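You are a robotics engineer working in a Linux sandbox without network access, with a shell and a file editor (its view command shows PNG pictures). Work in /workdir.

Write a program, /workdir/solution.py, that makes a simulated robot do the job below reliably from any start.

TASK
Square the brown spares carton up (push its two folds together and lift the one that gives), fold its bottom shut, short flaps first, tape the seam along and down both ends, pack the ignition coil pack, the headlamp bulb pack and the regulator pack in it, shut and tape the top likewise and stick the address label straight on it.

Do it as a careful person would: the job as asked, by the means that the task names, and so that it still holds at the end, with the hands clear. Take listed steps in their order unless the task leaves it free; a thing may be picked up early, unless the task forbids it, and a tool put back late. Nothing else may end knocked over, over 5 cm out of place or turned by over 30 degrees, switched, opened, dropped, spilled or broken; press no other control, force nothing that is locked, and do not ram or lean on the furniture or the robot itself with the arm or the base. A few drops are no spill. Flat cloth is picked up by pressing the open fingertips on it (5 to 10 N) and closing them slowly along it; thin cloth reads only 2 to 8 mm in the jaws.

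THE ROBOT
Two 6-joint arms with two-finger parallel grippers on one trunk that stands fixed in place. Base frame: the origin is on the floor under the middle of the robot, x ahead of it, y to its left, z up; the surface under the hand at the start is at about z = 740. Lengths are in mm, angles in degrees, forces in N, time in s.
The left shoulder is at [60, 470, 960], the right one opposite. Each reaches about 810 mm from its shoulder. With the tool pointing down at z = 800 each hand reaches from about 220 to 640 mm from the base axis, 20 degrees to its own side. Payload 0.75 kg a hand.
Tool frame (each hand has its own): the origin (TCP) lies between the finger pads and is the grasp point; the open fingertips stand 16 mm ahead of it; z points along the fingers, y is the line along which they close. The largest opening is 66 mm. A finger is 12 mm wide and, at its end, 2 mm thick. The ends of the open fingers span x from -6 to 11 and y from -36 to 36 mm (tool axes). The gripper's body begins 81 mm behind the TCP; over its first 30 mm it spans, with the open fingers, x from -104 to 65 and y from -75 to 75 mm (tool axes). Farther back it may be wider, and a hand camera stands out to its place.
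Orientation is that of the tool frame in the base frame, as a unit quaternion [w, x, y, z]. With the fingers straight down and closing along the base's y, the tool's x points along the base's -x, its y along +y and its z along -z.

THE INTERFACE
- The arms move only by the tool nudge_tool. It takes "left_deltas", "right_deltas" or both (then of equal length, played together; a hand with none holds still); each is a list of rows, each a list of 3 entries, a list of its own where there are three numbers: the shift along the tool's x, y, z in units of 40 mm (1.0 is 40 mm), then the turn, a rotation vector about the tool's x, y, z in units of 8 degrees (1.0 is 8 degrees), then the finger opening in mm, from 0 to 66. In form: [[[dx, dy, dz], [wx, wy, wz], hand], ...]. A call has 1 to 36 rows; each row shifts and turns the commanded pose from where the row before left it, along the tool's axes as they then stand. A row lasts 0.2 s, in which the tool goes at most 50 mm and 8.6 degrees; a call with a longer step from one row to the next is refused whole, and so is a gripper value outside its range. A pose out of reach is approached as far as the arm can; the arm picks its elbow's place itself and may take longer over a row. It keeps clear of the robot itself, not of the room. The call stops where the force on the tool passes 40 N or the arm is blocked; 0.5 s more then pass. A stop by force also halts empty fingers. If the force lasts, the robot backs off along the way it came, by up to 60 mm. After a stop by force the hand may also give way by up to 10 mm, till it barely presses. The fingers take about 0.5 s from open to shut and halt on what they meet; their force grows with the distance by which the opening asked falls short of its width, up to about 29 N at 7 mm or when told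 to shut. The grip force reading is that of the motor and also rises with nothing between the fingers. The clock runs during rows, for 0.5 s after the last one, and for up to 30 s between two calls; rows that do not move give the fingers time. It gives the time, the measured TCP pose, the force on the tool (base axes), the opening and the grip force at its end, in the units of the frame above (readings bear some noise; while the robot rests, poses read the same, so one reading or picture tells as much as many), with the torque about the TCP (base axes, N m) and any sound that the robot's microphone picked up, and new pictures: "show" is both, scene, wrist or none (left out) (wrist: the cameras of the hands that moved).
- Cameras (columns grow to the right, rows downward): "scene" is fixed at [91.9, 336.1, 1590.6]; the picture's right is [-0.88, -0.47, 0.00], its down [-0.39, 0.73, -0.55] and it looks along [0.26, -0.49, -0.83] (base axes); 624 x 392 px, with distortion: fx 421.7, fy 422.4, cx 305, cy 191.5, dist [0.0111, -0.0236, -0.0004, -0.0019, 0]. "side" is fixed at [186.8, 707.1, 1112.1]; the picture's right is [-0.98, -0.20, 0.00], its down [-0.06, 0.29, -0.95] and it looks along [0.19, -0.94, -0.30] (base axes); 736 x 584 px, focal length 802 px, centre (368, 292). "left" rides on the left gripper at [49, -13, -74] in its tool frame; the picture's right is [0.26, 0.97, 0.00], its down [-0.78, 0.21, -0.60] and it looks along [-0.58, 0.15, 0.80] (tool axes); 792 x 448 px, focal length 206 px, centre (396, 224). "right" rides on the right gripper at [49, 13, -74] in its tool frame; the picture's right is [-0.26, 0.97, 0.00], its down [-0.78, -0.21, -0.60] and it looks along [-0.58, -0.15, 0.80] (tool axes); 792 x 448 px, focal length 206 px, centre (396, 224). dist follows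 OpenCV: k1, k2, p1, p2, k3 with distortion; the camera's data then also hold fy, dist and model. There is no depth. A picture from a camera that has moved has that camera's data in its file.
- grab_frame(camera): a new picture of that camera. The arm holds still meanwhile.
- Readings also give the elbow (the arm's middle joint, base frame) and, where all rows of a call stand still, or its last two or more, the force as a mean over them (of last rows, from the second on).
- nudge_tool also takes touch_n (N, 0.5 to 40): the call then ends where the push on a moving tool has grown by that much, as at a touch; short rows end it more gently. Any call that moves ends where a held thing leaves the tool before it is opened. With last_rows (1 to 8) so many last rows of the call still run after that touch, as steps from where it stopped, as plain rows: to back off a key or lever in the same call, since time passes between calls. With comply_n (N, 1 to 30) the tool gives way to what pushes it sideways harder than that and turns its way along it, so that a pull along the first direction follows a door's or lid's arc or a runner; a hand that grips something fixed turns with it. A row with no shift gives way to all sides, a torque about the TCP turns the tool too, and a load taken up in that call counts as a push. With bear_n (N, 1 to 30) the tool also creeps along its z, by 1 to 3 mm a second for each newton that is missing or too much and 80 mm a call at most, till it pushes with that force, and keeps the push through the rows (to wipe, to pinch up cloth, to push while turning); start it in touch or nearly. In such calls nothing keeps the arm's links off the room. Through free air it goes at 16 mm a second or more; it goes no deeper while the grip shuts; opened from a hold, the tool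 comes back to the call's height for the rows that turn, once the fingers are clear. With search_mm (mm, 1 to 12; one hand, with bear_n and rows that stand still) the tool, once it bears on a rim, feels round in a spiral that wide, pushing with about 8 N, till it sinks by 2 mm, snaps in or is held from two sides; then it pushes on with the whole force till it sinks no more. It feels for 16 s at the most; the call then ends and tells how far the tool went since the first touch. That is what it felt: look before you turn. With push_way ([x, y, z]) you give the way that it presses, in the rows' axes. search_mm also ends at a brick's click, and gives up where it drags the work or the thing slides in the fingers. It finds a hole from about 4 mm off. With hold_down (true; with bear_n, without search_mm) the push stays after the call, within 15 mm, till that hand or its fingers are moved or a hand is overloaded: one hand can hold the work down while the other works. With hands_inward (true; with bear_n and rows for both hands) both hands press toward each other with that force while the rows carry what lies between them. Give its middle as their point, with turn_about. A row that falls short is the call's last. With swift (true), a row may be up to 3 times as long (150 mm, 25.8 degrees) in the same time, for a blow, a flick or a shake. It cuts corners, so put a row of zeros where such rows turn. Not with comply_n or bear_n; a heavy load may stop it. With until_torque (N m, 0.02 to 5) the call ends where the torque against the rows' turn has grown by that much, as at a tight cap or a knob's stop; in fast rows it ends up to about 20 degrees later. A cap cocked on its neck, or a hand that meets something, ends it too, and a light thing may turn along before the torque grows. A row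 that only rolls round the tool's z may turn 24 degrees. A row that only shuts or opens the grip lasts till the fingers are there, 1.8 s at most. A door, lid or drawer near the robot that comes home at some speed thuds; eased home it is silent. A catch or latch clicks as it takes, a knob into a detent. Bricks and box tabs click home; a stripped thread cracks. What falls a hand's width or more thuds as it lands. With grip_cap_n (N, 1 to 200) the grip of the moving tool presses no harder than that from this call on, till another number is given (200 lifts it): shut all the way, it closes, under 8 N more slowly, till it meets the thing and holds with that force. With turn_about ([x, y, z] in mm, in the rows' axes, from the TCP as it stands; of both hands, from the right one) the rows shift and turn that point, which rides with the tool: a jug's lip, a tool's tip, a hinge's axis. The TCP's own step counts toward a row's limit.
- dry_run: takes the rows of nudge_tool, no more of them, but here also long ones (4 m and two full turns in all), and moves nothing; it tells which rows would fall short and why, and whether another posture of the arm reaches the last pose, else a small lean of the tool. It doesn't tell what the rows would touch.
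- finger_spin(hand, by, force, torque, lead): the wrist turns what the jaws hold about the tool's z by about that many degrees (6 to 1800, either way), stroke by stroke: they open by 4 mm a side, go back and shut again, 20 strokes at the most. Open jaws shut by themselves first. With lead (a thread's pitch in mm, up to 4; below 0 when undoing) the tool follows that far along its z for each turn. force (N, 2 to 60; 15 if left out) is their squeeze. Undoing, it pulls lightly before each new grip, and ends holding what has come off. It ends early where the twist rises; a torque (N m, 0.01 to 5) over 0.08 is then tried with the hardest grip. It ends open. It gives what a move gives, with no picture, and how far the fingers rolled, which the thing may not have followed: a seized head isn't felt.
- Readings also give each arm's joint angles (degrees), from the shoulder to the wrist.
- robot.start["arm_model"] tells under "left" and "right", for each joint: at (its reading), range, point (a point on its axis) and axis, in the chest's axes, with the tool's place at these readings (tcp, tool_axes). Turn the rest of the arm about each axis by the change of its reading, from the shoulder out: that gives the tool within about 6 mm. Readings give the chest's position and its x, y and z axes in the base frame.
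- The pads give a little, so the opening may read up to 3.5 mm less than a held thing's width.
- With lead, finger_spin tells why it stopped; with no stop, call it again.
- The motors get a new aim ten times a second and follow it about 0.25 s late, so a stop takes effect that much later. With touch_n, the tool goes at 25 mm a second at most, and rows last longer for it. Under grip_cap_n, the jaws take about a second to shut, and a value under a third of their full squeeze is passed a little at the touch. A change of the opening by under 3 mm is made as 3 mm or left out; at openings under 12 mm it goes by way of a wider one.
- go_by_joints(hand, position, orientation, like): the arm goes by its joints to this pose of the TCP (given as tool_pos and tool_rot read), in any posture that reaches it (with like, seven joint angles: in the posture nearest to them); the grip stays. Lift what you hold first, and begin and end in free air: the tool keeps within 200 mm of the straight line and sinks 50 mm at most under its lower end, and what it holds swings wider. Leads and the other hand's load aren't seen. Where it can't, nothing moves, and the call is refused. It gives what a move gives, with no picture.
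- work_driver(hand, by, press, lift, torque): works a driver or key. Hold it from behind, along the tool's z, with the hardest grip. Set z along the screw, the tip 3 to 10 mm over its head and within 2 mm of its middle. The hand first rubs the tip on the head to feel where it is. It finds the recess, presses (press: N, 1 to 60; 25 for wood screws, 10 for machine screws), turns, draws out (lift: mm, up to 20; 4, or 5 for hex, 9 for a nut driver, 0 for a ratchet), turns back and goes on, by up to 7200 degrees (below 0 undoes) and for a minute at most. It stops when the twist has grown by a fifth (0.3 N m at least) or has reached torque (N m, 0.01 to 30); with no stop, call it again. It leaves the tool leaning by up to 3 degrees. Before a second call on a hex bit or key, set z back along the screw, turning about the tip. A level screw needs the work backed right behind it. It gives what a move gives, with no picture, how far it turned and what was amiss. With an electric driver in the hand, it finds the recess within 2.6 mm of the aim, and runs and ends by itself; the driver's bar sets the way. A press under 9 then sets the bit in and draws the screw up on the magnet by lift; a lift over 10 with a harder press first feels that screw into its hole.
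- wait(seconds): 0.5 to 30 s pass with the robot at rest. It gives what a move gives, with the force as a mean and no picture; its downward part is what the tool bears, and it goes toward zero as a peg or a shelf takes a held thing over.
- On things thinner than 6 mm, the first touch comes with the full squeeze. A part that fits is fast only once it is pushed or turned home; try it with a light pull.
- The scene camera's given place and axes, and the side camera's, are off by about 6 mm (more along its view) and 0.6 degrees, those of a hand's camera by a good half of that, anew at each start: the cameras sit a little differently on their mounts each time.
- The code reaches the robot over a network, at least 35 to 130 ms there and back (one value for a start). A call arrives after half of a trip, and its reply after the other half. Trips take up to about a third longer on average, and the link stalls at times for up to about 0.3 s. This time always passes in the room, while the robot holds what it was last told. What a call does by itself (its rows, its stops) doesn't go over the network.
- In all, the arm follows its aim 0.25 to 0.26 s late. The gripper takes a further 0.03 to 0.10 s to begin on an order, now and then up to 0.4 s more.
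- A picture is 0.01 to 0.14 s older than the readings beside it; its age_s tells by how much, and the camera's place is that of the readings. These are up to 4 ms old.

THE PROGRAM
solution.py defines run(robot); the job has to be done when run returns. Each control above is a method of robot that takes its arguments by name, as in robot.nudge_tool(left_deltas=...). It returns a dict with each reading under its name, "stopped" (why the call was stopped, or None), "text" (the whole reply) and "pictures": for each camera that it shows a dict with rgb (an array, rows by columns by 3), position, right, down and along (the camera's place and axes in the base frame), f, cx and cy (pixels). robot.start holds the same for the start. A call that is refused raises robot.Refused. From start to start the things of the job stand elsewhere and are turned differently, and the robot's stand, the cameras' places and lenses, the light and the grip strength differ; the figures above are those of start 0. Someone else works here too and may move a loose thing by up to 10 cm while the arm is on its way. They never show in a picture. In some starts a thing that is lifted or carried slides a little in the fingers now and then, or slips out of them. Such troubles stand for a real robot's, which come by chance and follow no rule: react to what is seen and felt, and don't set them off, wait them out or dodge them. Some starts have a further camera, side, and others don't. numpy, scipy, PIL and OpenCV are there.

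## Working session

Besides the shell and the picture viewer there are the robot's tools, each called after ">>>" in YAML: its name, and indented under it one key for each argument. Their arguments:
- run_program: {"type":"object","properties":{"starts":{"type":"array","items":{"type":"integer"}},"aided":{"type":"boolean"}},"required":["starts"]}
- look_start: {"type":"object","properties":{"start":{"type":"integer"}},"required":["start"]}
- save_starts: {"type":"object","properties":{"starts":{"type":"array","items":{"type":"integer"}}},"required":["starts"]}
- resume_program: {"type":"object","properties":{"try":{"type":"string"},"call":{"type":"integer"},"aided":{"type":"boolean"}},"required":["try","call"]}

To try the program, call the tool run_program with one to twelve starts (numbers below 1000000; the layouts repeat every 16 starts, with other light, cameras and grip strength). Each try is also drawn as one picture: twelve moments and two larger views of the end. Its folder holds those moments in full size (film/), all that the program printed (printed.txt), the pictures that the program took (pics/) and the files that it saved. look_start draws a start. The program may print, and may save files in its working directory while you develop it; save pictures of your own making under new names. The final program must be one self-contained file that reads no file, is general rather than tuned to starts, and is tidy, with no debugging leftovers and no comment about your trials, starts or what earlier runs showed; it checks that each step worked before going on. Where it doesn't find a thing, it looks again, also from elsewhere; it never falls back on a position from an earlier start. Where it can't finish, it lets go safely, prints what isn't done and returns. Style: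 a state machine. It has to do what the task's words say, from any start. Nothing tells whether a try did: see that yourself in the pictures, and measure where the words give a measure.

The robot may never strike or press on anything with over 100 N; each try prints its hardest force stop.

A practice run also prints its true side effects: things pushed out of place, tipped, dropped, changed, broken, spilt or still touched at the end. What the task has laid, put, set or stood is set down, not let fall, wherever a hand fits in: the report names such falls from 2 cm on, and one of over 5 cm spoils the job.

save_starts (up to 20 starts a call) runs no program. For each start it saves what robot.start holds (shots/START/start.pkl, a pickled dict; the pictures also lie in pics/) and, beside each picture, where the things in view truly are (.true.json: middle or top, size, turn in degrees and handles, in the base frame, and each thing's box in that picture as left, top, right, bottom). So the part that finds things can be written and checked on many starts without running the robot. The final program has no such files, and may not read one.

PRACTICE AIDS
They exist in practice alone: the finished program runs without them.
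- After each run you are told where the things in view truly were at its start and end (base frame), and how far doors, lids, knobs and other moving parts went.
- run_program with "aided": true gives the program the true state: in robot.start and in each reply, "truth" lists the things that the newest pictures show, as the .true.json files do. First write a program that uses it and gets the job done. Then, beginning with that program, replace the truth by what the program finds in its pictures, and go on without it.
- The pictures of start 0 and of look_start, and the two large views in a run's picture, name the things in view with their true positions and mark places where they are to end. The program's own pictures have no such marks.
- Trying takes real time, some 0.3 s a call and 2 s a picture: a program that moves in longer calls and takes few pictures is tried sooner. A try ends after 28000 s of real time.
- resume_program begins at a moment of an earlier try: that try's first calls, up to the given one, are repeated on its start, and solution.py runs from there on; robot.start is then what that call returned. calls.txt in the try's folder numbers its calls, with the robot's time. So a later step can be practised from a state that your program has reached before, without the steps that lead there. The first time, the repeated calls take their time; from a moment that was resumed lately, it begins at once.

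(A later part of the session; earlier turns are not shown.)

```bash
cd /workdir && cat src/j1.py src/arms.py src/dev.py; cat mk.sh
```

```text
SURVEY={'left':((300,70,910,0,45,200),(430,140,920,-70,20,220),(390,0,920,-30,30,150),(440,20,910,-110,50,150),(380,260,980,-90,50,120)),
        'right':((310,-300,960,-20,35,150),(300,-310,950,50,50,210),(430,-480,910,100,30,210),(440,-440,930,110,0,130),(400,-520,940,80,50,110))}
PARKS=[V(a,-42,128,0,75,0) for a in(0,-35,35,-70,70)]+[V(a,10,90,0,5,0) for a in(-35,70)]
def hidden_share(hand,q,eye,points):
    """The share of the points that the arm hides from the eye."""
    p,R,elbow,wrist=fk(hand,q,True); k=np.linspace(0,1,7)[:,None]; rays=points-eye; rays/=norm(rays,axis=1)[:,None]
    balls=np.vstack([a+(b-a)*k for a,b in((shoulder(hand),elbow),(elbow,wrist),(wrist,p))])
    return (norm(np.cross(rays[:,None],balls-eye),axis=2)<np.r_[[45]*15,60,95,100,85,55,40]).any(1).mean()
def vantage(hand,target,far=270,tilt=40,swing=0):
    """A pose from which the hand's camera sees the target just ahead of the fingers."""
    R=tilted(rz(np.radians(swing))@((target-shoulder(hand))*[1,1,0]),tilt)
    for more in range(0,200,20):
        p=target-R@(CAMP[hand]+(far+more)*V(-.17,0,.98))
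        if margin(ik(hand,p,R))>12: break
    cramped=norm((p-R[:,2]*L3-shoulder(hand))[:2])<220
    return vantage(hand,target,far,tilt-5,swing) if cramped and tilt>0 else(p,R)
def chart(rig,views):
    """Find the things in the first view and calibrate on them, till all views bear out every one."""
    places={n:x for n in THINGS for x,share in[spot(views[:1],n)] if share>.45}
    if len(places)<3: raise Trouble('too few things are in sight')
    for least in(.45,.45,.42,.38,.35):
        places,shares=rig.calibrate(views,places)
        if 'gun' in places and norm((x:=by_handle(views,places['gun'])[0])-places['gun'])>15: places['gun']=x; continue
        if min(np.median([a for v,a in shares.items() if v.name==c]) for c in('scene',*SIDE))<least: continue
        seen={n:spot(views,n) for n in THINGS if n in PACKS or n not in places}
        print('   seen',{n:(I(x),round(float(a),2)) for n,(x,a) in seen.items()})
        changed={n:x for n,(x,share) in seen.items() if share>.35 and (n not in places or norm(x[:2]-places[n][:2])>5 and share>fit(views,THINGS[n],places[n],(8,8,6))[2])}
        if not changed and len(places)==len(THINGS): return places
        places.update(changed)
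    raise Trouble('the pictures do not agree')
class Looking:
    """Finding things with the cameras."""
    def view(s,name):
        pic=s.robot.grab_frame(camera=name)['pictures'][name]
        return s.rig.view(name,pic,None if name=='scene' else s.arms.raw(name))
    def park(s,floor):
        """Take both arms out of the scene camera's way."""
        eye=V(*s.robot.start['pictures']['scene']['position']) if s.eye is None else s.eye; s.eye=eye
        area=np.stack(np.meshgrid(np.arange(280,620,40.),np.arange(-620,320,40.),[760]),-1).reshape(-1,3)
        s.arms.play({h:s.arms.over(h,*fk(h,min(PARKS,key=lambda q:round(hidden_share(h,q,eye,area)*25))),floor,66) for h in SIDE})
    def locate(s,what,make,guesses,spread,cameras,target,floor,least=.4,wide=(110,7,36,6)):
        """Fit a model near one of the guesses; failing that search widely, then look again from elsewhere."""
        A=s.arms; home={h:A.goal[h] for h in SIDE if h in cameras and not A.laden(h)}
        for swing in(None,0,25) if home else(None,):
            if swing is not None: A.play({h:A.over(h,*vantage(h,target,swing=swing*SIDE[h]),floor) for h in home})
            views=[s.view(c) for c in cameras]; best=lambda starts:max((fit(views,make,y,spread,(8,6,4,3)) for x in starts for y in(x,search(views,make,x,15,3,6,3))),key=lambda f:f[2])
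            found=best(guesses)
            if found[2]<least+.12:
                other=best([search(views,make,x,*wide) for x in guesses])
                if other[2]>found[2]+.05: found=other
            print('   found',s.robot.n,np.round(found[0],1).tolist(),np.round(found[1][:2],1),round(found[2],2))
            if found[2]>=least and found[1][:2].max()<3:
                if swing is not None and norm(found[0][:2]-guesses[0][:2])<25: A.play({h:A.over(h,*home[h],floor) for h in home})
                return found[0]
        raise Trouble(f'the {what} is not to be seen')
    def look_round(s,target,floor):
        """The scene with both arms parked, and a place in it as the nearer hand sees it from three sides."""
        A=s.arms; s.park(floor); views=[s.view('scene')]; place=target(views[0]); h='left' if place[1]>-80 else 'right'
        for swing in(-35,0,35):
            with suppress(OutOfReach): A.play({h:A.over(h,*vantage(h,place,max(270,floor-place[2]+80),swing=swing),floor)}); views.append(s.view(h))
        return views,place
    def survey(s):
        """Look over the table from several places; find the things and calibrate cameras and joints on them."""
        s.rig.fix=np.zeros(30); s.rig.levels={}; s.arms.reset(); s.park(900); scene=s.view('scene'); views=[scene]
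        for poses in zip(*SURVEY.values()):
            s.arms.play({h:s.arms.over(h,V(*w[:3]),tilted(heading(w[3]),*w[4:]),860) for h,w in zip(SURVEY,poses)})
            views+=[s.view(h) for h in SIDE]
        s.rig.levels={c:np.median([v.levels for v in views if v.name==c],0) for c in('scene',*SIDE)}; s.places=chart(s.rig,views)
        s.unpacked=[Pack(k,size,None).resting(s.places[k],TABLE+9) for k,size in PACKS.items()]
        s.arms.reset(); packs=sum((pack.shape() for pack in s.unpacked[1:]),s.unpacked[0].shape())
        x=search([scene],BOARD,V(*packs.C.mean(0)[:2],s.places[BLUE][2]),16,4,10,5); s.places['board']=fit([scene],lambda x:BOARD(x)+packs,x,(8,8,6))[0]
        return 'draw_near'

class Trouble(Exception):
    """A step did not go as planned."""
class OutOfReach(Trouble):
    """A hand cannot get to a pose."""
class Dropped(Trouble):
    """A held thing left the fingers."""
STIFF=V(105,265,220,45,45,12)
PLAY=V(.33,.55,.5,.3,.2,.35); SAG=V(0,.15,.15,0,0,0)
BODY=[(x,y,z) for y in range(-75,76,25) for x,z in((-19,-81),(19,-81),(-30,-108),(30,-108))]+[(x,y,z) for y in(-24,0,24) for x,z in(
      (56,-68),(63,-80),(-104,-105),(-85,-98),(-66,-108),(-106,-128),(34,-160),(-34,-160),(35,-230),(-35,-230))]
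FINGER=np.array([(2+side*wide,thick,z) for side in(-1,0,1) for wide,thick,z in((8,2,16),(14,12,-5),(21,21,-25),(27,25,-40),(26,25,-53),(25,25,-67))])
def hull(p,R,gap=66):
    """Points on the outside of a hand."""
    finger=FINGER+Y*gap/2; return p+np.vstack([BODY,finger,finger*[1,-1,1]])@R.T
def clearance(shape,poses):
    """Least distance between the hand, at any of the waypoints, and the shape."""
    return shape.distance(np.vstack([hull(*w[:3]) for w in poses]))
def lowest(p,R): return hull(p,R)[:,2].min()
def tilted(d,tilt,roll=180):
    """Tool axes that point down, tilted toward d; at roll 180 the camera is underneath."""
    t=np.radians(tilt); return frame(unit(d)*np.sin(t)-Z*np.cos(t),unit(d)*np.cos(t)+Z*np.sin(t))@rz(np.radians(roll))
def tip(p,R): return p-R[:,2]*16,R
def slack(hand,poses,flip=False):
    """Least room to a joint limit along a list of poses, in degrees; below zero if out of reach."""
    q=ik(hand,*poses[0][:2],flip); least=margin(q)
    for w in poses[1:]:
        if q is None: break
        n=ikn(hand,*w[:2],q); least=min(least,margin(n) if n is None or np.abs(n-q).max()<70 else -50); q=n
    return least
def spare_reach(hand,p,R): return L1+L2-norm(p-R[:,2]*L3-shoulder(hand))
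class Arms:
    """Moves both arms along waypoints (place, axes, opening, push), making up for joint zeros, friction and softness."""
    def __init__(s,robot,rig):
        s.robot,s.rig,s.now=robot,rig,robot.start
        s.gap={h:66 for h in SIDE}; s.load={h:(0,O) for h in SIDE}; s.below={h:O[None] for h in SIDE}; s.cmd,s.goal,s.way,s.push,s.trust={},{},{},{},{}
        s.reset()
    def reset(s,hands=SIDE):
        for h in hands: s.cmd[h],s.goal[h],s.way[h],s.push[h],s.trust[h]=s.reading(h),s.pose(h),np.zeros(6),np.zeros(6),1.
    def reading(s,h): return V(*s.now[h+'_tool_pos']),q2R(s.now[h+'_tool_rot'])
    def raw(s,h):
        q=np.delete(s.now[h+'_joint angles'],2); n=ikn(h,*s.reading(h),q); return q if n is None else n
    def joints(s,h): return s.raw(h)+s.rig.zeros(h)[:6]
    def pose(s,h): return fk(h,s.joints(h))
    def error(s,h): return s.pose(h)[0]-s.goal[h][0]
    def opening(s,h): return s.now[h+'_finger_gap']
    def laden(s,h): return s.load[h][0]>0
    def carry(s,h,weight=0,outline=O[None]):
        """Note what the hand holds: its weight and points on its outside, in the tool frame."""
        s.load[h]=weight,outline.mean(0); s.below[h]=outline
    def bend(s,h,q,push):
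        weight,at=s.load[h]; total=push+np.r_[Z*weight,np.cross(fk(h,q)[1]@at/1000,Z*weight)]
        return np.degrees(jac(h,q).T@total/STIFF) if total.any() else 0
    def commands(s,h,path):
        q=s.joints(h); way=s.way[h]; out=[]
        for w in path:
            n=ikn(h,w[0],w[1],q)
            if margin(n)<0: raise OutOfReach(f'the {h} hand cannot reach {np.round(w[0])}')
            way=np.clip(way+(n-q)/.15,-1,1); q=n; push=np.r_[w[3],O][:6] if len(w)>3 else s.push[h]
            out.append(fk(h,q-s.rig.zeros(h)[:6]+PLAY*way-SAG+s.bend(h,q,push))+(w[2] if len(w)>2 else None,way,push))
        return out
    def send(s,**rows):
        s.now=s.robot.nudge_tool(**rows); why=s.now['stopped'] or ''; slipped='left the tool' in why
        lost=[h for h in SIDE if s.laden(h) and (s.opening(h)<10 or slipped and f'({h} hand)' in why)]
        for h in lost: s.carry(h)
        if why: s.reset([h for h in SIDE if not slipped or h+'_deltas' in rows])
        if slipped or lost: raise Dropped('what was held has left the fingers')
        if why: raise Trouble(why)
    def play(s,paths,free=SIDE):
        """Run dense paths together; hands named in free touch nothing, so what error they end with is corrected."""
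        n=max(map(len,paths.values())); paths={h:v+[v[-1]]*(n-len(v)) for h,v in paths.items()}
        aims={h:s.commands(h,v) for h,v in paths.items()}
        for i in range(0,n,36):
            rows={}
            for h,v in aims.items():
                p,R=s.cmd[h]; rows[h+'_deltas']=[]
                for w in v[i:i+36]:
                    if w[2] is not None: s.gap[h]=w[2]
                    d=capped(R.T@(w[0]-p),49); r=capped(logR(R.T@w[1]),8.5)
                    rows[h+'_deltas'].append([(d/40).tolist(),(r/8).tolist(),float(s.gap[h])]); p,R=p+R@d,R@rv(r)
                s.cmd[h],s.way[h],s.push[h],s.goal[h]=(p,R),w[3],w[4],paths[h][min(i+35,n-1)][:2]
            s.send(**rows)
        for h in paths:
            if h in free:
                p,R=s.pose(h); g=s.trust[h]; s.trust[h]=max(.35,g*.6)
                s.cmd[h]=(s.cmd[h][0]+g*capped(p-s.goal[h][0],12),rv(g*capped(logR(R@s.goal[h][1].T),3))@s.cmd[h][1])
    def line(s,h,points,step=30,turn=6,start=None):
        """Dense straight path through waypoints; an entry left out or None stays as it is."""
        p0,R0=start or s.goal[h]; f0=s.push[h]; out=[]
        for w in points:
            p1,R1,gap,f1=(tuple(w)+(None,)*3)[:4]
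            p1=p0 if p1 is None else p1; R1=R0 if R1 is None else R1; f1=f0 if f1 is None else np.r_[f1,np.zeros(6-len(f1))]
            r=logR(R0.T@R1); n=max(1,int(np.ceil(max(norm(p1-p0)/step,norm(r)/turn,norm(f1-f0)/1.5))))
            out+=[(p0+(p1-p0)*i/n,R0@rv(r*i/n),gap,f0+(f1-f0)*i/n) for i in range(1,n+1)]; p0,R0,f0=p1,R1,f1
        return out
    def arc(s,h,p,R,flip=False,start=None):
        """Path on which every joint turns evenly."""
        q0=ikn(h,*(start or s.goal[h]),s.joints(h)); q1=ik(h,p,R,flip)
        if q0 is None or margin(q1)<0: raise OutOfReach(f'the {h} hand cannot reach {np.round(p)}')
        n=max(2,int(np.abs(q1-q0).max()/10))
        while True:
            w=[fk(h,q0+(q1-q0)*i/n) for i in range(n+1)]
            if all(norm(a[0]-b[0])<38 and norm(logR(a[1].T@b[1]))<7 for a,b in zip(w,w[1:])): return w[1:]
            n+=1+n//8
    def over(s,h,p,R,floor,gap=None,flip=False):
        """Path to a pose that keeps the whole hand above the height floor on the way."""
        def up(p,R):
            rise=floor-min(lowest(p,R),(p+s.below[h]@R.T)[:,2].min()); p=p+Z*max(0,rise)
            return p+unit((shoulder(h)+R[:,2]*L3-p)*[1,1,0])*max(0,8-spare_reach(h,p,R))*1.2*(rise>0),R
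        first=up(*s.goal[h])
        return s.line(h,[first+(None,O)]+[up(*w)+(gap,) for w in s.arc(h,*up(p,R),flip,first)]+[(p,R,gap)],40,7.5)
    def path(s,h,points,step=30,turn=6,free=SIDE): s.play({h:s.line(h,points,step,turn)},free)
    def approach(s,step=15,**ways):
        """Stop at each waypoint of a straight way and correct the error, so as to arrive exactly."""
        for points in zip(*ways.values()):
            for h in ways: s.trust[h]=max(s.trust[h],.85)
            s.play({h:s.line(h,[w],step) for h,w in zip(ways,points)})
    def both(s,left,right,step=30,turn=6,free=SIDE): s.play({'left':s.line('left',left,step,turn),'right':s.line('right',right,step,turn)},free)
    def shift(s,h,d,step=30,free=SIDE): s.path(h,[(s.goal[h][0]+d,)],step,free=free)
    def grip(s,h,gap,cap=None,rows=1):
        s.gap[h]=gap; s.send(**{h+'_deltas':[[[0,0,0],[0,0,0],float(gap)]]*rows},**({'grip_cap_n':cap} if cap else {}))

import glob,traceback
class Proxy:
    def __init__(s,r): s.r=r; s.start=s.last=r.start; s.n=s.nt=0; s.Refused=r.Refused; s.truth={}; s.pics=0; s.note(r.start)
    def note(s,r):
        for t in r.get('truth') or []: s.truth[t['name'].replace('brown spares ','')]=dict(t,n=s.n)
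    def __getattr__(s,name):
        f=getattr(s.r,name)
        def call(**k):
            r=f(**k); s.n+=1; s.note(r)
            if 't' in r: s.last=r; s.nt=s.n
            if name=='grab_frame':
                c=k['camera']; pickle.dump(dict(r['pictures'][c],truth=r.get('truth'),q={h:JOB.arms.raw(h) for h in SIDE}),open(f'p{s.n}_{c}.pkl','wb'))
            else:
                if r['stopped']: print('  STOP',s.n,r['stopped'][:150])
                for l in r['text'].split('\n'):
                    if 'heard' in l or 'out of reach' in l or 'fell short' in l or 'falls short' in l: print('   >>',s.n,l[:160])
            return r
        return call
def _key(r): return (r['t'],*r['left_tool_pos'],*r['right_tool_pos'])
def I(v): return ' '.join(str(int(round(x))) for x in v)
def _tell(s,name=None,cams=('scene',)):
    r=s.robot; n=r.n
    if not AIDED and not (name or '').startswith('tr'):
        A=s.arms; return print('   U',name or '',*[f"{h[0]} e {I(A.error(h))} f {I(A.felt(h))} g{A.opening(h):.0f}" for h in SIDE])
    for c in cams:
        try: pic=r.grab_frame(camera=c)['pictures'][c]
        except Exception: continue
        if name: cv2.imwrite(name+{'scene':'c','side':'i','right':'r','left':'l'}[c]+'.png',pic['rgb'][:,:,::-1])
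    T={k:t for k,t in r.truth.items() if t['n']>n}; A=s.arms
    try: c,B,th=truthbox(T); o=f"c {I(c)} l {np.degrees(np.arctan2(B[1,0],B[0,0])):.0f}/{np.degrees(np.arcsin(B[2,0])):.0f} hz {B[2,2]:.2f} th {th:.0f}"
    except Exception: o='-'
    fl=lambda e:'/'.join(str(round(T[k]['now'])) if (k:=f'carton {w} {e} flap') in T else '-' for w in('front','back','left','right'))
    if 'red tape gun' in T and A.load['right'][0]:
        g=T['red tape gun']; rim=Rim(s.places['box'],s.end); p,R=A.pose('right'); d=unit(V(*g['centre'])-g['handles'][0]); G0=R@gun_in_hand(V(62,0,0,0,0,3) if s.held is None else s.held)[1]
        G=Rot.align_vectors([d,G0[:,1]],[unit(V(93.4,17,0)),Y],weights=[100,1])[0].as_matrix(); ro=V(*g['centre'])+G@V(135,-52,0)-(c+Z*50.5 if o!='-' else rim.c)
        o+=f" ro {I((ro@rim.along,ro@rim.across,ro[2]))} gt {I(logR(G0.T@G))}"
    print('   T',name or '',o,'B',fl('bottom'),'T',fl('top'),'|',*[f"{h[0]} e {I(A.error(h))} f {I(A.felt(h))} g{A.opening(h):.0f}" for h in SIDE])
def _felt(s,h):
    """The force that the hand exerts, from how far its joints trail their command."""
    q=s.raw(h); aim=ikn(h,*s.cmd[h],q)
    if aim is None: return O
    return np.linalg.lstsq(jac(h,q)[:3].T/STIFF[:,None],np.radians(aim+SAG-PLAY*s.way[h]-q-s.bend(h,q,np.zeros(6))),rcond=None)[0]
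Arms.felt=_felt
def _safe(s,*a):
    try: _tell(s,*a)
    except Exception as e: print('   tell failed',repr(e)[:80])
Job.tell=_safe
_cal=Rig.calibrate
def _calibrate(s,views,places):
    p,sh=_cal(s,views,places); print('   cal',' '.join(f'{n}:{I(x)}' for n,x in p.items()),'|',I([100*a for a in sh.values()]),'| q',I(s.fix[6:12]),',',I(s.fix[18:24])); return p,sh
Rig.calibrate=_calibrate
def run(robot):
    global JOB,AIDED
    P=Proxy(robot); JOB=job=Job(P); states={}; AIDED='truth' in robot.start or any('truth' in x for x in [robot.start])
    if robot.start['t']>0:
        best=(1e9 if 'PEEK' in PATCH else 40,None,None)
        for f in sorted(glob.glob('/workdir/runs/*/job.pkl'))[::-1]:
            try: d=pickle.load(open(f,'rb'))
            except Exception: continue
            for k in d:
                e=np.abs(np.array(k)-_key(robot.start)).max()
                if e<best[0]-1e-6: best=(e,f,d[k])
        j,a,r,P.n,P.truth,AIDED=pickle.loads(best[2]); job.__dict__.update(j); job.arms.__dict__.update(a); job.rig.__dict__.update(r); P.nt=P.n; print('resumed',best[:2])
        job.arms.__dict__.setdefault('below',{h:O[None] for h in SIDE}); exec(PATCH,globals())
        if 'PEEK' in PATCH: return
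        job.unpacked=[Pack(*k) if isinstance(k,tuple) else Pack(k,PACKS[k],None).resting(job.places[k],job.level(job.places[k])) for k in job.unpacked]
        if not isinstance(job.gun_rest,tuple): job.gun_rest=None
    step=Job.step; t0=time.time()
    def hooked(s):
        s.arms.now={a:b for a,b in s.arms.now.items() if a not in('pictures','truth')}
        strip=lambda o:{a:[(p.kind,p.size,p.x) for p in b] if a=='unpacked' else b for a,b in o.__dict__.items() if a not in('robot','arms','rig')}
        if P.last is not robot.start: states[_key(P.last)]=pickle.dumps((strip(s),strip(s.arms),strip(s.rig),P.nt,P.truth,AIDED)); pickle.dump(states,open('job.pkl','wb'))
        print(f"== {s.state} call {P.nt} t={P.last['t']:.0f} real={time.time()-t0:.0f}")
        if s.state in UNTIL and P.last is not robot.start: s.state=None; return
        step(s)
    Job.step=hooked
    try: job.work()
    except Exception: print(*[l[:150] for l in traceback.format_exc().split('\n') if l.strip() and not set(l)<=set(' ~^')][-6:],sep='\n'); job.tell('end',('scene','side'))
    print(f"== end call {P.n} t={P.last['t']:.0f} real={time.time()-t0:.0f}")
#!/bin/bash
# mk.sh "until states" "patch code"
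cd /workdir; cat src/{head,devlog,kin,see,arms}.py src/j?.py exp/tr.py src/dev.py > solution.py
printf 'UNTIL="%s".split()\nPATCH="""%s"""\n' "$1" "$2" >> solution.py; python3 -m py_compile solution.py
```

```bash
cd /workdir && cat mont.py; for s in 71 75 77; do echo == $s; head -40 runs/133_start$s/printed.txt | cut -c1-200; done; ls runs/133_start77/pics | head -80 | tr '\n' ' '
```

```text
import sys,cv2,numpy as np
# usage: mont.py out ncol scale files...
out,nc,s="v/m.png",int(sys.argv[2]),float(sys.argv[3]); fs=sys.argv[4:]
ims=[]
for f in fs:
    i=cv2.imread(f)
    if i is None: continue
    i=cv2.resize(i,None,fx=s,fy=s,interpolation=cv2.INTER_AREA if s<1 else cv2.INTER_CUBIC)
    cv2.putText(i,f.split('/')[-1][:-4],(3,14),0,0.5,(0,255,255),1); ims.append(i)
h=max(i.shape[0] for i in ims); w=max(i.shape[1] for i in ims)
nr=(len(ims)+nc-1)//nc; M=np.zeros((nr*h,nc*w,3),np.uint8)
for k,i in enumerate(ims): M[k//nc*h:k//nc*h+i.shape[0],k%nc*w:k%nc*w+i.shape[1]]=i
cv2.imwrite(out,M)
== 71
short_flaps: the short flaps were missed
crease_short: the carton is not to be seen
crease_short: the carton is not to be seen
crease_short: the carton is not to be seen
crease_short: the carton is not to be seen
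crease_short: the carton is not to be seen
crease_short: the carton is not to be seen
crease_short: the carton is not to be seen
crease_short: the carton is not to be seen
Not done: folding the bottom, taping the bottom, packing, folding the top, taping the top, sticking the label on straight
== 75
short_flaps: the short flaps were missed
short_flaps: the right hand cannot reach [ 524. -243. 1036.]
short_flaps: the carton slid away from a short flap
spread: the right hand cannot reach [ 553. -172. 1052.]
recover: the right hand cannot reach [ 515. -262. 1063.]
recover: the right hand cannot reach [ 514. -262. 1065.]
recover: the right hand cannot reach [ 515. -261. 1061.]
recover: the right hand cannot reach [ 515. -261. 1058.]
recover: the right hand cannot reach [ 516. -260. 1059.]
recover: the right hand cannot reach [ 516. -260. 1056.]
recover: the right hand cannot reach [ 516. -259. 1054.]
recover: the right hand cannot reach [ 516. -259. 1054.]
Not done: folding the bottom, taping the bottom, packing, folding the top, taping the top, sticking the label on straight
== 77
short_flaps: the carton slid away from a short flap
short_flaps: the right hand cannot reach [ 530. -254. 1036.]
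short_flaps: the right hand cannot reach [ 527. -251. 1036.]
spread: the right hand cannot reach [ 482. -150. 1042.]
spread: the right hand cannot reach [ 483. -152. 1042.]
spread: the right hand cannot reach [ 483. -151. 1042.]
spread: the right hand cannot reach [ 485. -153. 1042.]
spread: the right hand cannot reach [ 485. -151. 1042.]
spread: the right hand cannot reach [ 485. -151. 1052.]
spread: the right hand cannot reach [ 485. -151. 1052.]
recover: the right hand cannot reach [ 487. -148. 1028.]
recover: the right hand cannot reach [ 487. -147. 1031.]
recover: the right hand cannot reach [ 485. -147. 1033.]
recover: the left hand cannot reach [ 236.  175. 1382.]
recover: the left hand cannot reach [ 235.  175. 1382.]
recover: the left hand cannot reach [ 235.  173. 1382.]
recover: the left hand cannot reach [ 235.  172. 1381.]
recover: the left hand cannot reach [ 235.  172. 1381.]
Not done: folding the bottom, taping the bottom, packing, folding the top, taping the top, sticking the label on straight
000_left.json 000_left.png 000_right.json 000_right.png 000_scene.json 000_scene.png 000_side.json 000_side.png 002_scene.json 002_scene.png 004_left.json 004_left.png 005_right.json 005_right.png 008_left.json 008_left.png 009_right.json 009_right.png 012_left.json 012_left.png 013_right.json 013_right.png 016_left.json 016_left.png 017_right.json 017_right.png 022_left.json 022_left.png 023_right.json 023_right.png 026_scene.json 026_scene.png 027_left.json 027_left.png 028_right.json 028_right.png 033_scene.json 033_scene.png 034_left.json 034_left.png 036_scene.json 036_scene.png 037_left.json 037_left.png 039_scene.json 039_scene.png 040_left.json 040_left.png 042_scene.json 042_scene.png 043_left.json 043_left.png 047_scene.json 047_scene.png 048_left.json 048_left.png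 049_right.json 049_right.png 069_scene.json 069_scene.png 070_left.json 070_left.png 071_right.json 071_right.png 085_scene.json 085_scene.png 086_left.json 086_left.png 087_right.json 087_right.png 097_scene.json 097_scene.png 098_left.json 098_left.png 099_right.json 099_right.png 105_scene.json 105_scene.png 106_left.json 106_left.png 
```

```bash
cd /workdir && ./mk.sh "crease_short spread recover" ""
```

```text
(no output)
```

>>> run_program:
  starts: [71,75,77]
  aided: true

```text
start 71: the program ran to its end; ended at 218 s after 152 calls; force stops 0; side effects: pk carton left bottom is still touched; pk carton right bottom is still touched; picture: runs/134_start71/film.png
truly, at the start (base frame, mm): brown spares carton middle [447.0, -124.0, 742.0], turned -87.0 degrees; ignition coil pack middle [340.0, 198.0, 770.0], turned -8.0 degrees; brown spares carton inside top [403.0, -126.0, 818.0], turned -87.0 degrees; headlamp bulb pack middle [441.0, 138.0, 771.0], turned -8.0 degrees; regulator pack middle [453.0, 228.0, 767.0], turned -8.0 degrees; address label middle [590.0, 186.0, 815.0], turned -63.0 degrees; brown spares carton left bottom flap middle [361.0, -93.0, 748.0], turned to 0.0 degrees (shut 90.0, open 0.0); brown spares carton front bottom flap middle [358.0, -128.0, 742.0], turned to 0.0 degrees (shut 90.0, open 0.0); small goods board middle [408.0, 188.0, 744.0], turned -8.0 degrees; brown spares carton left wall middle [445.0, -89.0, 748.0], turned to 2.0 degrees (shut 90.0, open 0.0); brown spares carton back bottom flap middle [365.0, -278.0, 751.0], turned to 0.0 degrees (shut 90.0, open 0.0); brown spares carton back wall middle [454.0, -273.0, 751.0], turned to 178.0 degrees (shut 90.0, open 0.0); brown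 spares carton left top flap middle [530.0, -85.0, 748.0], turned to 0.0 degrees (shut 90.0, open 0.0); brown spares carton front top flap middle [536.0, -119.0, 742.0], turned to 0.0 degrees (shut 90.0, open 0.0); brown spares carton back top flap middle [543.0, -269.0, 751.0], turned to 0.0 degrees (shut 90.0, open 0.0); label feeder middle [613.0, 197.0, 777.0], turned -63.0 degrees
truly, at the end (base frame, mm): brown spares carton middle [320.0, -262.0, 866.0], turned -61.0 degrees; ignition coil pack middle [340.0, 198.0, 770.0], turned -8.0 degrees; brown spares carton inside top [387.0, -224.0, 911.0], turned -61.0 degrees; headlamp bulb pack middle [441.0, 138.0, 771.0], turned -8.0 degrees; regulator pack middle [453.0, 228.0, 767.0], turned -8.0 degrees; address label middle [590.0, 186.0, 815.0], turned -63.0 degrees; brown spares carton left bottom flap middle [310.0, -103.0, 951.0], turned to 7.1 degrees (shut 90.0, open 0.0); brown spares carton right bottom flap middle [413.0, -292.0, 951.0], turned to 6.7 degrees (shut 90.0, open 0.0); brown spares carton back bottom flap middle [408.0, -129.0, 955.0], turned to -10.0 degrees (shut 90.0, open 0.0); brown spares carton left wall middle [306.0, -100.0, 866.0], turned to 119.0 degrees (shut 90.0, open 0.0); brown spares carton front bottom flap middle [319.0, -262.0, 955.0], turned to -1.5 degrees (shut 90.0, open 0.0); brown spares carton right wall middle [416.0, -294.0, 866.0], turned to 119.0 degrees (shut 90.0, open 0.0); brown spares carton back wall middle [402.0, -133.0, 866.0], turned to 61.0 degrees (shut 90.0, open 0.0); brown spares carton left top flap middle [306.0, -100.0, 782.0], turned to 0.0 degrees (shut 90.0, open 0.0); brown spares carton right top flap middle [416.0, -294.0, 782.0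], turned to 0.0 degrees (shut 90.0, open 0.0); brown spares carton back top flap middle [402.0, -133.0, 778.0], turned to 0.7 degrees (shut 90.0, open 0.0)
truly, parts that move: brown spares carton left bottom flap turns from 90 (shut) to 0 (open) degrees: 0 at the start, 0 to 7.4 on the way, 7.1 at the end; brown spares carton front bottom flap turns from 90 (shut) to 0 (open) degrees: 0 at the start, -1.5 to 0 on the way, -1.5 at the end; brown spares carton left wall turns from 90 (shut) to 0 (open) degrees: 2 at the start, 2 to 135 on the way, 119 at the end; brown spares carton back bottom flap turns from 90 (shut) to 0 (open) degrees: 0 at the start, -10 to 0 on the way, -10 at the end; brown spares carton back wall turns from 90 (shut) to 0 (open) degrees: 178 at the start, 45 to 178 on the way, 61 at the end; brown spares carton left top flap turns from 90 (shut) to 0 (open) degrees: 0 at the start, 0 to 0 on the way, 0 at the end; brown spares carton front top flap turns from 90 (shut) to 0 (open) degrees: 0 at the start, 0 to 1.3 on the way, 1.2 at the end; brown spares carton back top flap turns from 90 (shut) to 0 (open) degrees: 0 at the start, 0 to 3.1 on the way, 0.7 at the end

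start 75: the program ran to its end; ended at 153 s after 84 calls; force stops 0; side effects: pk carton left bottom is still touched; pk carton right bottom is still touched; picture: runs/134_start75/film.png
truly, at the start (base frame, mm): brown spares carton middle [376.0, -180.0, 742.0], turned -99.0 degrees; ignition coil pack middle [337.0, 222.0, 770.0], turned -93.0 degrees; brown spares carton inside top [332.0, -173.0, 818.0], turned -99.0 degrees; headlamp bulb pack middle [286.0, 117.0, 771.0], turned -93.0 degrees; regulator pack middle [375.0, 112.0, 767.0], turned -93.0 degrees; address label middle [533.0, 99.0, 815.0], turned -84.0 degrees; brown spares carton back wall middle [352.0, -328.0, 751.0], turned to 178.0 degrees (shut 90.0, open 0.0); small goods board middle [333.0, 154.0, 744.0], turned -93.0 degrees; brown spares carton left wall middle [381.0, -145.0, 748.0], turned to 2.0 degrees (shut 90.0, open 0.0); brown spares carton back top flap middle [440.0, -342.0, 751.0], turned to 0.0 degrees (shut 90.0, open 0.0); brown spares carton front top flap middle [464.0, -194.0, 742.0], turned to 0.0 degrees (shut 90.0, open 0.0); brown spares carton back bottom flap middle [265.0, -314.0, 751.0], turned to 0.0 degrees (shut 90.0, open 0.0); brown spares carton left top flap middle [465.0, -158.0, 748.0], turned to 0.0 degrees (shut 90.0, open 0.0); brown spares carton front bottom flap middle [288.0, -166.0, 742.0], turned to 0.0 degrees (shut 90.0, open 0.0); brown spares carton left bottom flap middle [298.0, -132.0, 748.0], turned to 0.0 degrees (shut 90.0, open 0.0); label feeder middle [559.0, 102.0, 777.0], turned -84.0 degrees
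truly, at the end (base frame, mm): brown spares carton middle [290.0, -244.0, 866.0], turned -70.0 degrees; ignition coil pack middle [337.0, 222.0, 770.0], turned -93.0 degrees; brown spares carton inside top [362.0, -218.0, 911.0], turned -70.0 degrees; headlamp bulb pack middle [286.0, 117.0, 771.0], turned -93.0 degrees; regulator pack middle [375.0, 112.0, 767.0], turned -93.0 degrees; address label middle [533.0, 99.0, 815.0], turned -84.0 degrees; brown spares carton left bottom flap middle [293.0, -76.0, 951.0], turned to 5.0 degrees (shut 90.0, open 0.0); brown spares carton back bottom flap middle [375.0, -112.0, 955.0], turned to -9.2 degrees (shut 90.0, open 0.0); brown spares carton right bottom flap middle [366.0, -281.0, 951.0], turned to 5.1 degrees (shut 90.0, open 0.0); brown spares carton left wall middle [290.0, -75.0, 866.0], turned to 129.0 degrees (shut 90.0, open 0.0); brown spares carton front bottom flap middle [289.0, -244.0, 955.0], turned to -1.5 degrees (shut 90.0, open 0.0); brown spares carton right wall middle [369.0, -283.0, 866.0], turned to 129.0 degrees (shut 90.0, open 0.0); brown spares carton back wall middle [370.0, -114.0, 866.0], turned to 51.0 degrees (shut 90.0, open 0.0); brown spares carton left top flap middle [290.0, -75.0, 782.0], turned to 0.0 degrees (shut 90.0, open 0.0); brown spares carton right top flap middle [369.0, -283.0, 782.0], turned to -0.0 degrees (shut 90.0, open 0.0); brown spares carton back top flap middle [369.0, -114.0, 778.0], turned to 0.7 degrees (shut 90.0, open 0.0)
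truly, parts that move: brown spares carton back wall turns from 90 (shut) to 0 (open) degrees: 178 at the start, 45 to 178 on the way, 51 at the end; brown spares carton left wall turns from 90 (shut) to 0 (open) degrees: 2 at the start, 2 to 135 on the way, 129 at the end; brown spares carton back top flap turns from 90 (shut) to 0 (open) degrees: 0 at the start, 0 to 2.2 on the way, 0.7 at the end; brown spares carton front top flap turns from 90 (shut) to 0 (open) degrees: 0 at the start, 0 to 1.4 on the way, 0.6 at the end; brown spares carton back bottom flap turns from 90 (shut) to 0 (open) degrees: 0 at the start, -9.3 to 0 on the way, -9.2 at the end; brown spares carton left top flap turns from 90 (shut) to 0 (open) degrees: 0 at the start, 0 to 0 on the way, 0 at the end; brown spares carton front bottom flap turns from 90 (shut) to 0 (open) degrees: 0 at the start, -1.5 to 0 on the way, -1.5 at the end; brown spares carton left bottom flap turns from 90 (shut) to 0 (open) degrees: 0 at the start, 0 to 10.7 on the way, 5 at the end

start 77: the program ran to its end; ended at 170 s after 80 calls; force stops 0; side effects: none; picture: runs/134_start77/film.png
truly, at the start (base frame, mm): brown spares carton middle [468.0, -155.0, 742.0], turned -80.0 degrees; ignition coil pack middle [391.0, 176.0, 770.0], turned -100.0 degrees; brown spares carton inside top [424.0, -163.0, 818.0], turned -80.0 degrees; headlamp bulb pack middle [328.0, 77.0, 771.0], turned -100.0 degrees; regulator pack middle [417.0, 62.0, 767.0], turned -100.0 degrees; address label middle [570.0, 112.0, 815.0], turned -116.0 degrees; brown spares carton left bottom flap middle [378.0, -135.0, 748.0], turned to 0.0 degrees (shut 90.0, open 0.0); brown spares carton front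 bottom flap middle [380.0, -170.0, 742.0], turned to 0.0 degrees (shut 90.0, open 0.0); brown spares carton left wall middle [461.0, -120.0, 748.0], turned to 2.0 degrees (shut 90.0, open 0.0); small goods board middle [380.0, 109.0, 744.0], turned -100.0 degrees; brown spares carton back bottom flap middle [406.0, -318.0, 751.0], turned to 0.0 degrees (shut 90.0, open 0.0); brown spares carton left top flap middle [545.0, -106.0, 748.0], turned to 0.0 degrees (shut 90.0, open 0.0); brown spares carton back wall middle [494.0, -303.0, 751.0], turned to 178.0 degrees (shut 90.0, open 0.0); brown spares carton right bottom flap middle [416.0, -352.0, 744.0], turned to -0.0 degrees (shut 90.0, open 0.0); brown spares carton front top flap middle [555.0, -139.0, 742.0], turned to 0.0 degrees (shut 90.0, open 0.0); brown spares carton right wall middle [500.0, -337.0, 744.0], turned to 2.0 degrees (shut 90.0, open 0.0)
truly, at the end (base frame, mm): brown spares carton middle [327.0, -237.0, 866.0], turned -43.0 degrees; ignition coil pack middle [391.0, 176.0, 770.0], turned -100.0 degrees; brown spares carton inside top [380.0, -181.0, 911.0], turned -43.0 degrees; headlamp bulb pack middle [328.0, 77.0, 771.0], turned -100.0 degrees; regulator pack middle [417.0, 62.0, 767.0], turned -100.0 degrees; address label middle [570.0, 112.0, 815.0], turned -116.0 degrees; brown spares carton right bottom flap middle [465.0, -261.0, 951.0], turned to -0.0 degrees (shut 90.0, open 0.0); brown spares carton left bottom flap middle [301.0, -108.0, 951.0], turned to 0.0 degrees (shut 90.0, open 0.0); brown spares carton back bottom flap middle [442.0, -128.0, 955.0], turned to -7.3 degrees (shut 90.0, open 0.0); brown spares carton right wall middle [465.0, -260.0, 866.0], turned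 to 86.0 degrees (shut 90.0, open 0.0); brown spares carton left wall middle [301.0, -108.0, 866.0], turned to 86.0 degrees (shut 90.0, open 0.0); brown spares carton front bottom flap middle [327.0, -238.0, 955.0], turned to -0.9 degrees (shut 90.0, open 0.0); brown spares carton back wall middle [439.0, -132.0, 866.0], turned to 94.0 degrees (shut 90.0, open 0.0); brown spares carton right top flap middle [466.0, -261.0, 782.0], turned to -1.1 degrees (shut 90.0, open 0.0); brown spares carton left top flap middle [302.0, -109.0, 782.0], turned to 1.3 degrees (shut 90.0, open 0.0); brown spares carton back top flap middle [439.0, -132.0, 778.0], turned to 0.2 degrees (shut 90.0, open 0.0)
truly, parts that move: brown spares carton left bottom flap turns from 90 (shut) to 0 (open) degrees: 0 at the start, 0 to 0 on the way, 0 at the end; brown spares carton front bottom flap turns from 90 (shut) to 0 (open) degrees: 0 at the start, -0.9 to 0.4 on the way, -0.9 at the end; brown spares carton left wall turns from 90 (shut) to 0 (open) degrees: 2 at the start, 2 to 135 on the way, 86 at the end; brown spares carton back bottom flap turns from 90 (shut) to 0 (open) degrees: 0 at the start, -9.1 to 0 on the way, -7.3 at the end; brown spares carton left top flap turns from 90 (shut) to 0 (open) degrees: 0 at the start, 0 to 2.4 on the way, 1.3 at the end; brown spares carton back wall turns from 90 (shut) to 0 (open) degrees: 178 at the start, 45 to 178 on the way, 94 at the end; brown spares carton right bottom flap turns from 90 (shut) to 0 (open) degrees: -0 at the start, -0 to -0 on the way, -0 at the end; brown spares carton front top flap turns from 90 (shut) to 0 (open) degrees: 0 at the start, 0 to 12.7 on the way, 12.7 at the end
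```

```bash
cd /workdir && for s in 71 75 77; do echo == $s; sed -n '/== upend/,$p' runs/134_start$s/log.txt | cut -c1-220 | tail -40; done
```

```text
== 71
== upend call 119 t=177 real=255
   found 124 [363.7, -248.8, -75.8, 83.4] [1.  1.2] 0.58
   T u0 c 367 -259 818 l -75/0 hz 0.00 th 84 B 0/-9/0/0 T 1/0/0/0 | l e -1 0 2 f 0 -1 -2 g66 r e 1 1 -1 f -4 -1 0 g3
   T u1 c 402 -257 866 l -76/0 hz -1.00 th 86 B -2/-3/0/0 T 1/2/0/0 | l e -1 0 3 f 1 -2 -2 g66 r e -1 -1 -2 f 2 1 0 g3
== place_box call 132 t=196 real=283
== short_flaps call 137 t=203 real=292
   found 141 [371.1, -187.7, -46.6, 88.1, -0.6, -5.2, 8.6, -1.9] [0.8 0.8] 0.54
   T  c 373 -187 866 l -46/0 hz -1.00 th 87 B -1/-10/0/0 T -/1/0/0 | l e -2 2 -1 f 0 0 -1 g66 r e 2 0 -3 f 1 0 0 g66
   T s4 c 361 -197 866 l -61/-0 hz -1.00 th 119 B -2/-10/7/7 T -/1/0/0 | l e -7 -4 -2 f 3 -3 1 g66 r e 0 -2 -4 f -2 1 2 g66
short_flaps: the short flaps were missed
   T tr1 c 361 -197 866 l -61/-0 hz -1.00 th 119 B -2/-10/7/7 T -/1/0/0 | l e -7 -4 -2 f 3 -3 1 g66 r e 0 -2 -4 f -2 1 2 g66
== recover call 145 t=217 real=316
== end call 152 t=217 real=316
== 75
== upend call 42 t=96 real=128
   found 47 [372.5, -217.4, -99.1, 82.3] [0.9 1.1] 0.6
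   T u0 c 367 -226 818 l -100/0 hz -0.00 th 82 B 0/-9/0/0 T 1/0/0/0 | l e -1 4 4 f 1 -4 -4 g66 r e 0 -1 -2 f -2 -1 0 g3
   T u1 c 388 -230 867 l -100/0 hz -1.00 th 80 B -2/-2/0/0 T 1/1/0/0 | l e -1 4 4 f 1 -4 -4 g66 r e -3 -2 -2 f 0 0 2 g3
== place_box call 55 t=115 real=154
== short_flaps call 60 t=122 real=164
   found 64 [345.2, -167.2, -45.1, 78.3, -1.2, -10.0, 6.2, -0.4] [0.8 0.9] 0.48
   T  c 343 -165 866 l -47/-0 hz -1.00 th 79 B -2/-9/0/0 T 1/-/0/0 | l e -2 2 4 f 1 -1 -3 g66 r e 0 0 -4 f 0 -1 1 g66
== short_flaps call 61 t=129 real=182
   found 69 [347.0, -166.1, -45.4, 79.4, -2.6, -9.5, 6.6, -0.3] [0.8 0.8] 0.52
   T  c 344 -166 866 l -47/0 hz -1.00 th 79 B -2/-9/0/0 T -/1/0/0 | l e 0 1 -2 f 0 1 0 g66 r e -2 2 -5 f 1 0 2 g66
   T s4 c 325 -180 866 l -60/-0 hz -1.00 th 117 B -2/-9/8/7 T -/1/0/0 | l e -6 -2 0 f 3 -2 -1 g66 r e 2 -3 -1 f -1 3 0 g66
   T s6 c 329 -179 866 l -70/-0 hz -1.00 th 129 B -2/-9/5/5 T -/1/0/0 | l e -2 1 -7 f 2 -3 1 g66 r e -1 0 -1 f 0 2 -1 g66
short_flaps: the short flaps were missed
   T tr1 c 330 -179 866 l -70/-0 hz -1.00 th 129 B -2/-9/5/5 T -/1/0/0 | l e -2 1 -7 f 2 -3 1 g66 r e -1 0 -1 f 0 2 -1 g66
== recover call 77 t=152 real=214
== end call 84 t=152 real=214
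== 77
== upend call 53 t=130 real=184
   found 58 [377.8, -241.8, -68.5, 83.5] [0.9 1. ] 0.66
   T u0 c 382 -255 820 l -69/-0 hz -0.03 th 82 B 0/-9/0/0 T 2/0/0/0 | l e 0 1 3 f 1 -2 -2 g66 r e 1 1 1 f -2 -1 1 g3
   T u1 c 415 -246 876 l -69/1 hz -0.99 th 92 B -1/-8/0/0 T -/0/1/-1 | l e 0 2 4 f 1 -2 -2 g66 r e -3 -1 -6 f 0 0 6 g3
== place_box call 66 t=149 real=212
== short_flaps call 71 t=155 real=221
   found 75 [382.4, -180.3, -43.0, 86.7, -2.2, -2.7, 0.9, 1.4] [0.8 0.9] 0.52
   T  c 383 -184 866 l -43/-0 hz -1.00 th 86 B -1/-7/0/0 T -/0/1/-1 | l e -3 -2 -2 f 0 0 -1 g66 r e 1 0 -4 f 1 0 1 g66
short_flaps: the right hand cannot reach [ 530. -246.  997.]
   T tr1 c 383 -184 866 l -43/-0 hz -1.00 th 86 B -1/-7/0/0 T -/0/1/-1 | l e -3 -2 -2 f 0 0 -1 g66 r e 1 0 -4 f 1 0 1 g66
== recover call 72 t=161 real=245
== end call 80 t=161 real=245
```

```bash
cd /workdir && cat pv.py | head -30; RUN=134_start71 python3 pv.py 2 s4c s4i s4l tr1r; ls runs/134_start71/*.png | head -30
```

```text
import sys,cv2,numpy as np,glob,os
# pv.py ncol name[:x0,y0,x1,y1[,scale]] ...   (names in last run or RUN=nnn); default crops by camera letter
d=sorted(glob.glob('/workdir/runs/'+os.environ.get('RUN','')+'*'))[-1]; ims=[]
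D={'c':(150,0,490,300,1.3),'i':(130,60,620,450,1),'r':(130,0,660,448,.87),'l':(130,0,660,448,.87)}
for a in sys.argv[2:]:
    n,_,c=a.partition(':'); im=cv2.imread(f'{d}/{n}.png')
    if im is None: continue
    c=[float(x) for x in c.split(',')] if c else D.get(n[-1],(0,0,999,999,1)); x0,y0,x1,y1=map(int,c[:4]); k=c[4] if len(c)>4 else 1
    im=cv2.resize(im[y0:y1,x0:x1],None,fx=k,fy=k,interpolation=cv2.INTER_CUBIC if k>=1 else cv2.INTER_AREA); cv2.putText(im,n,(3,14),0,.5,(0,255,255),1); ims.append(im)
nc=int(sys.argv[1]); h=max(i.shape[0] for i in ims); rows=[np.hstack([np.pad(i,((0,h-i.shape[0]),(0,0),(0,0))) for i in ims[k:k+nc]]) for k in range(0,len(ims),nc)]
w=max(r.shape[1] for r in rows); cv2.imwrite('/workdir/v/m.png',np.vstack([np.pad(r,((0,0),(0,w-r.shape[1]),(0,0))) for r in rows]))
runs/134_start71/film.png
runs/134_start71/s4c.png
runs/134_start71/s4i.png
runs/134_start71/s4l.png
runs/134_start71/tr1c.png
runs/134_start71/tr1i.png
runs/134_start71/tr1l.png
runs/134_start71/tr1r.png
runs/134_start71/u0c.png
runs/134_start71/u0i.png
runs/134_start71/u1c.png
runs/134_start71/u1i.png
```

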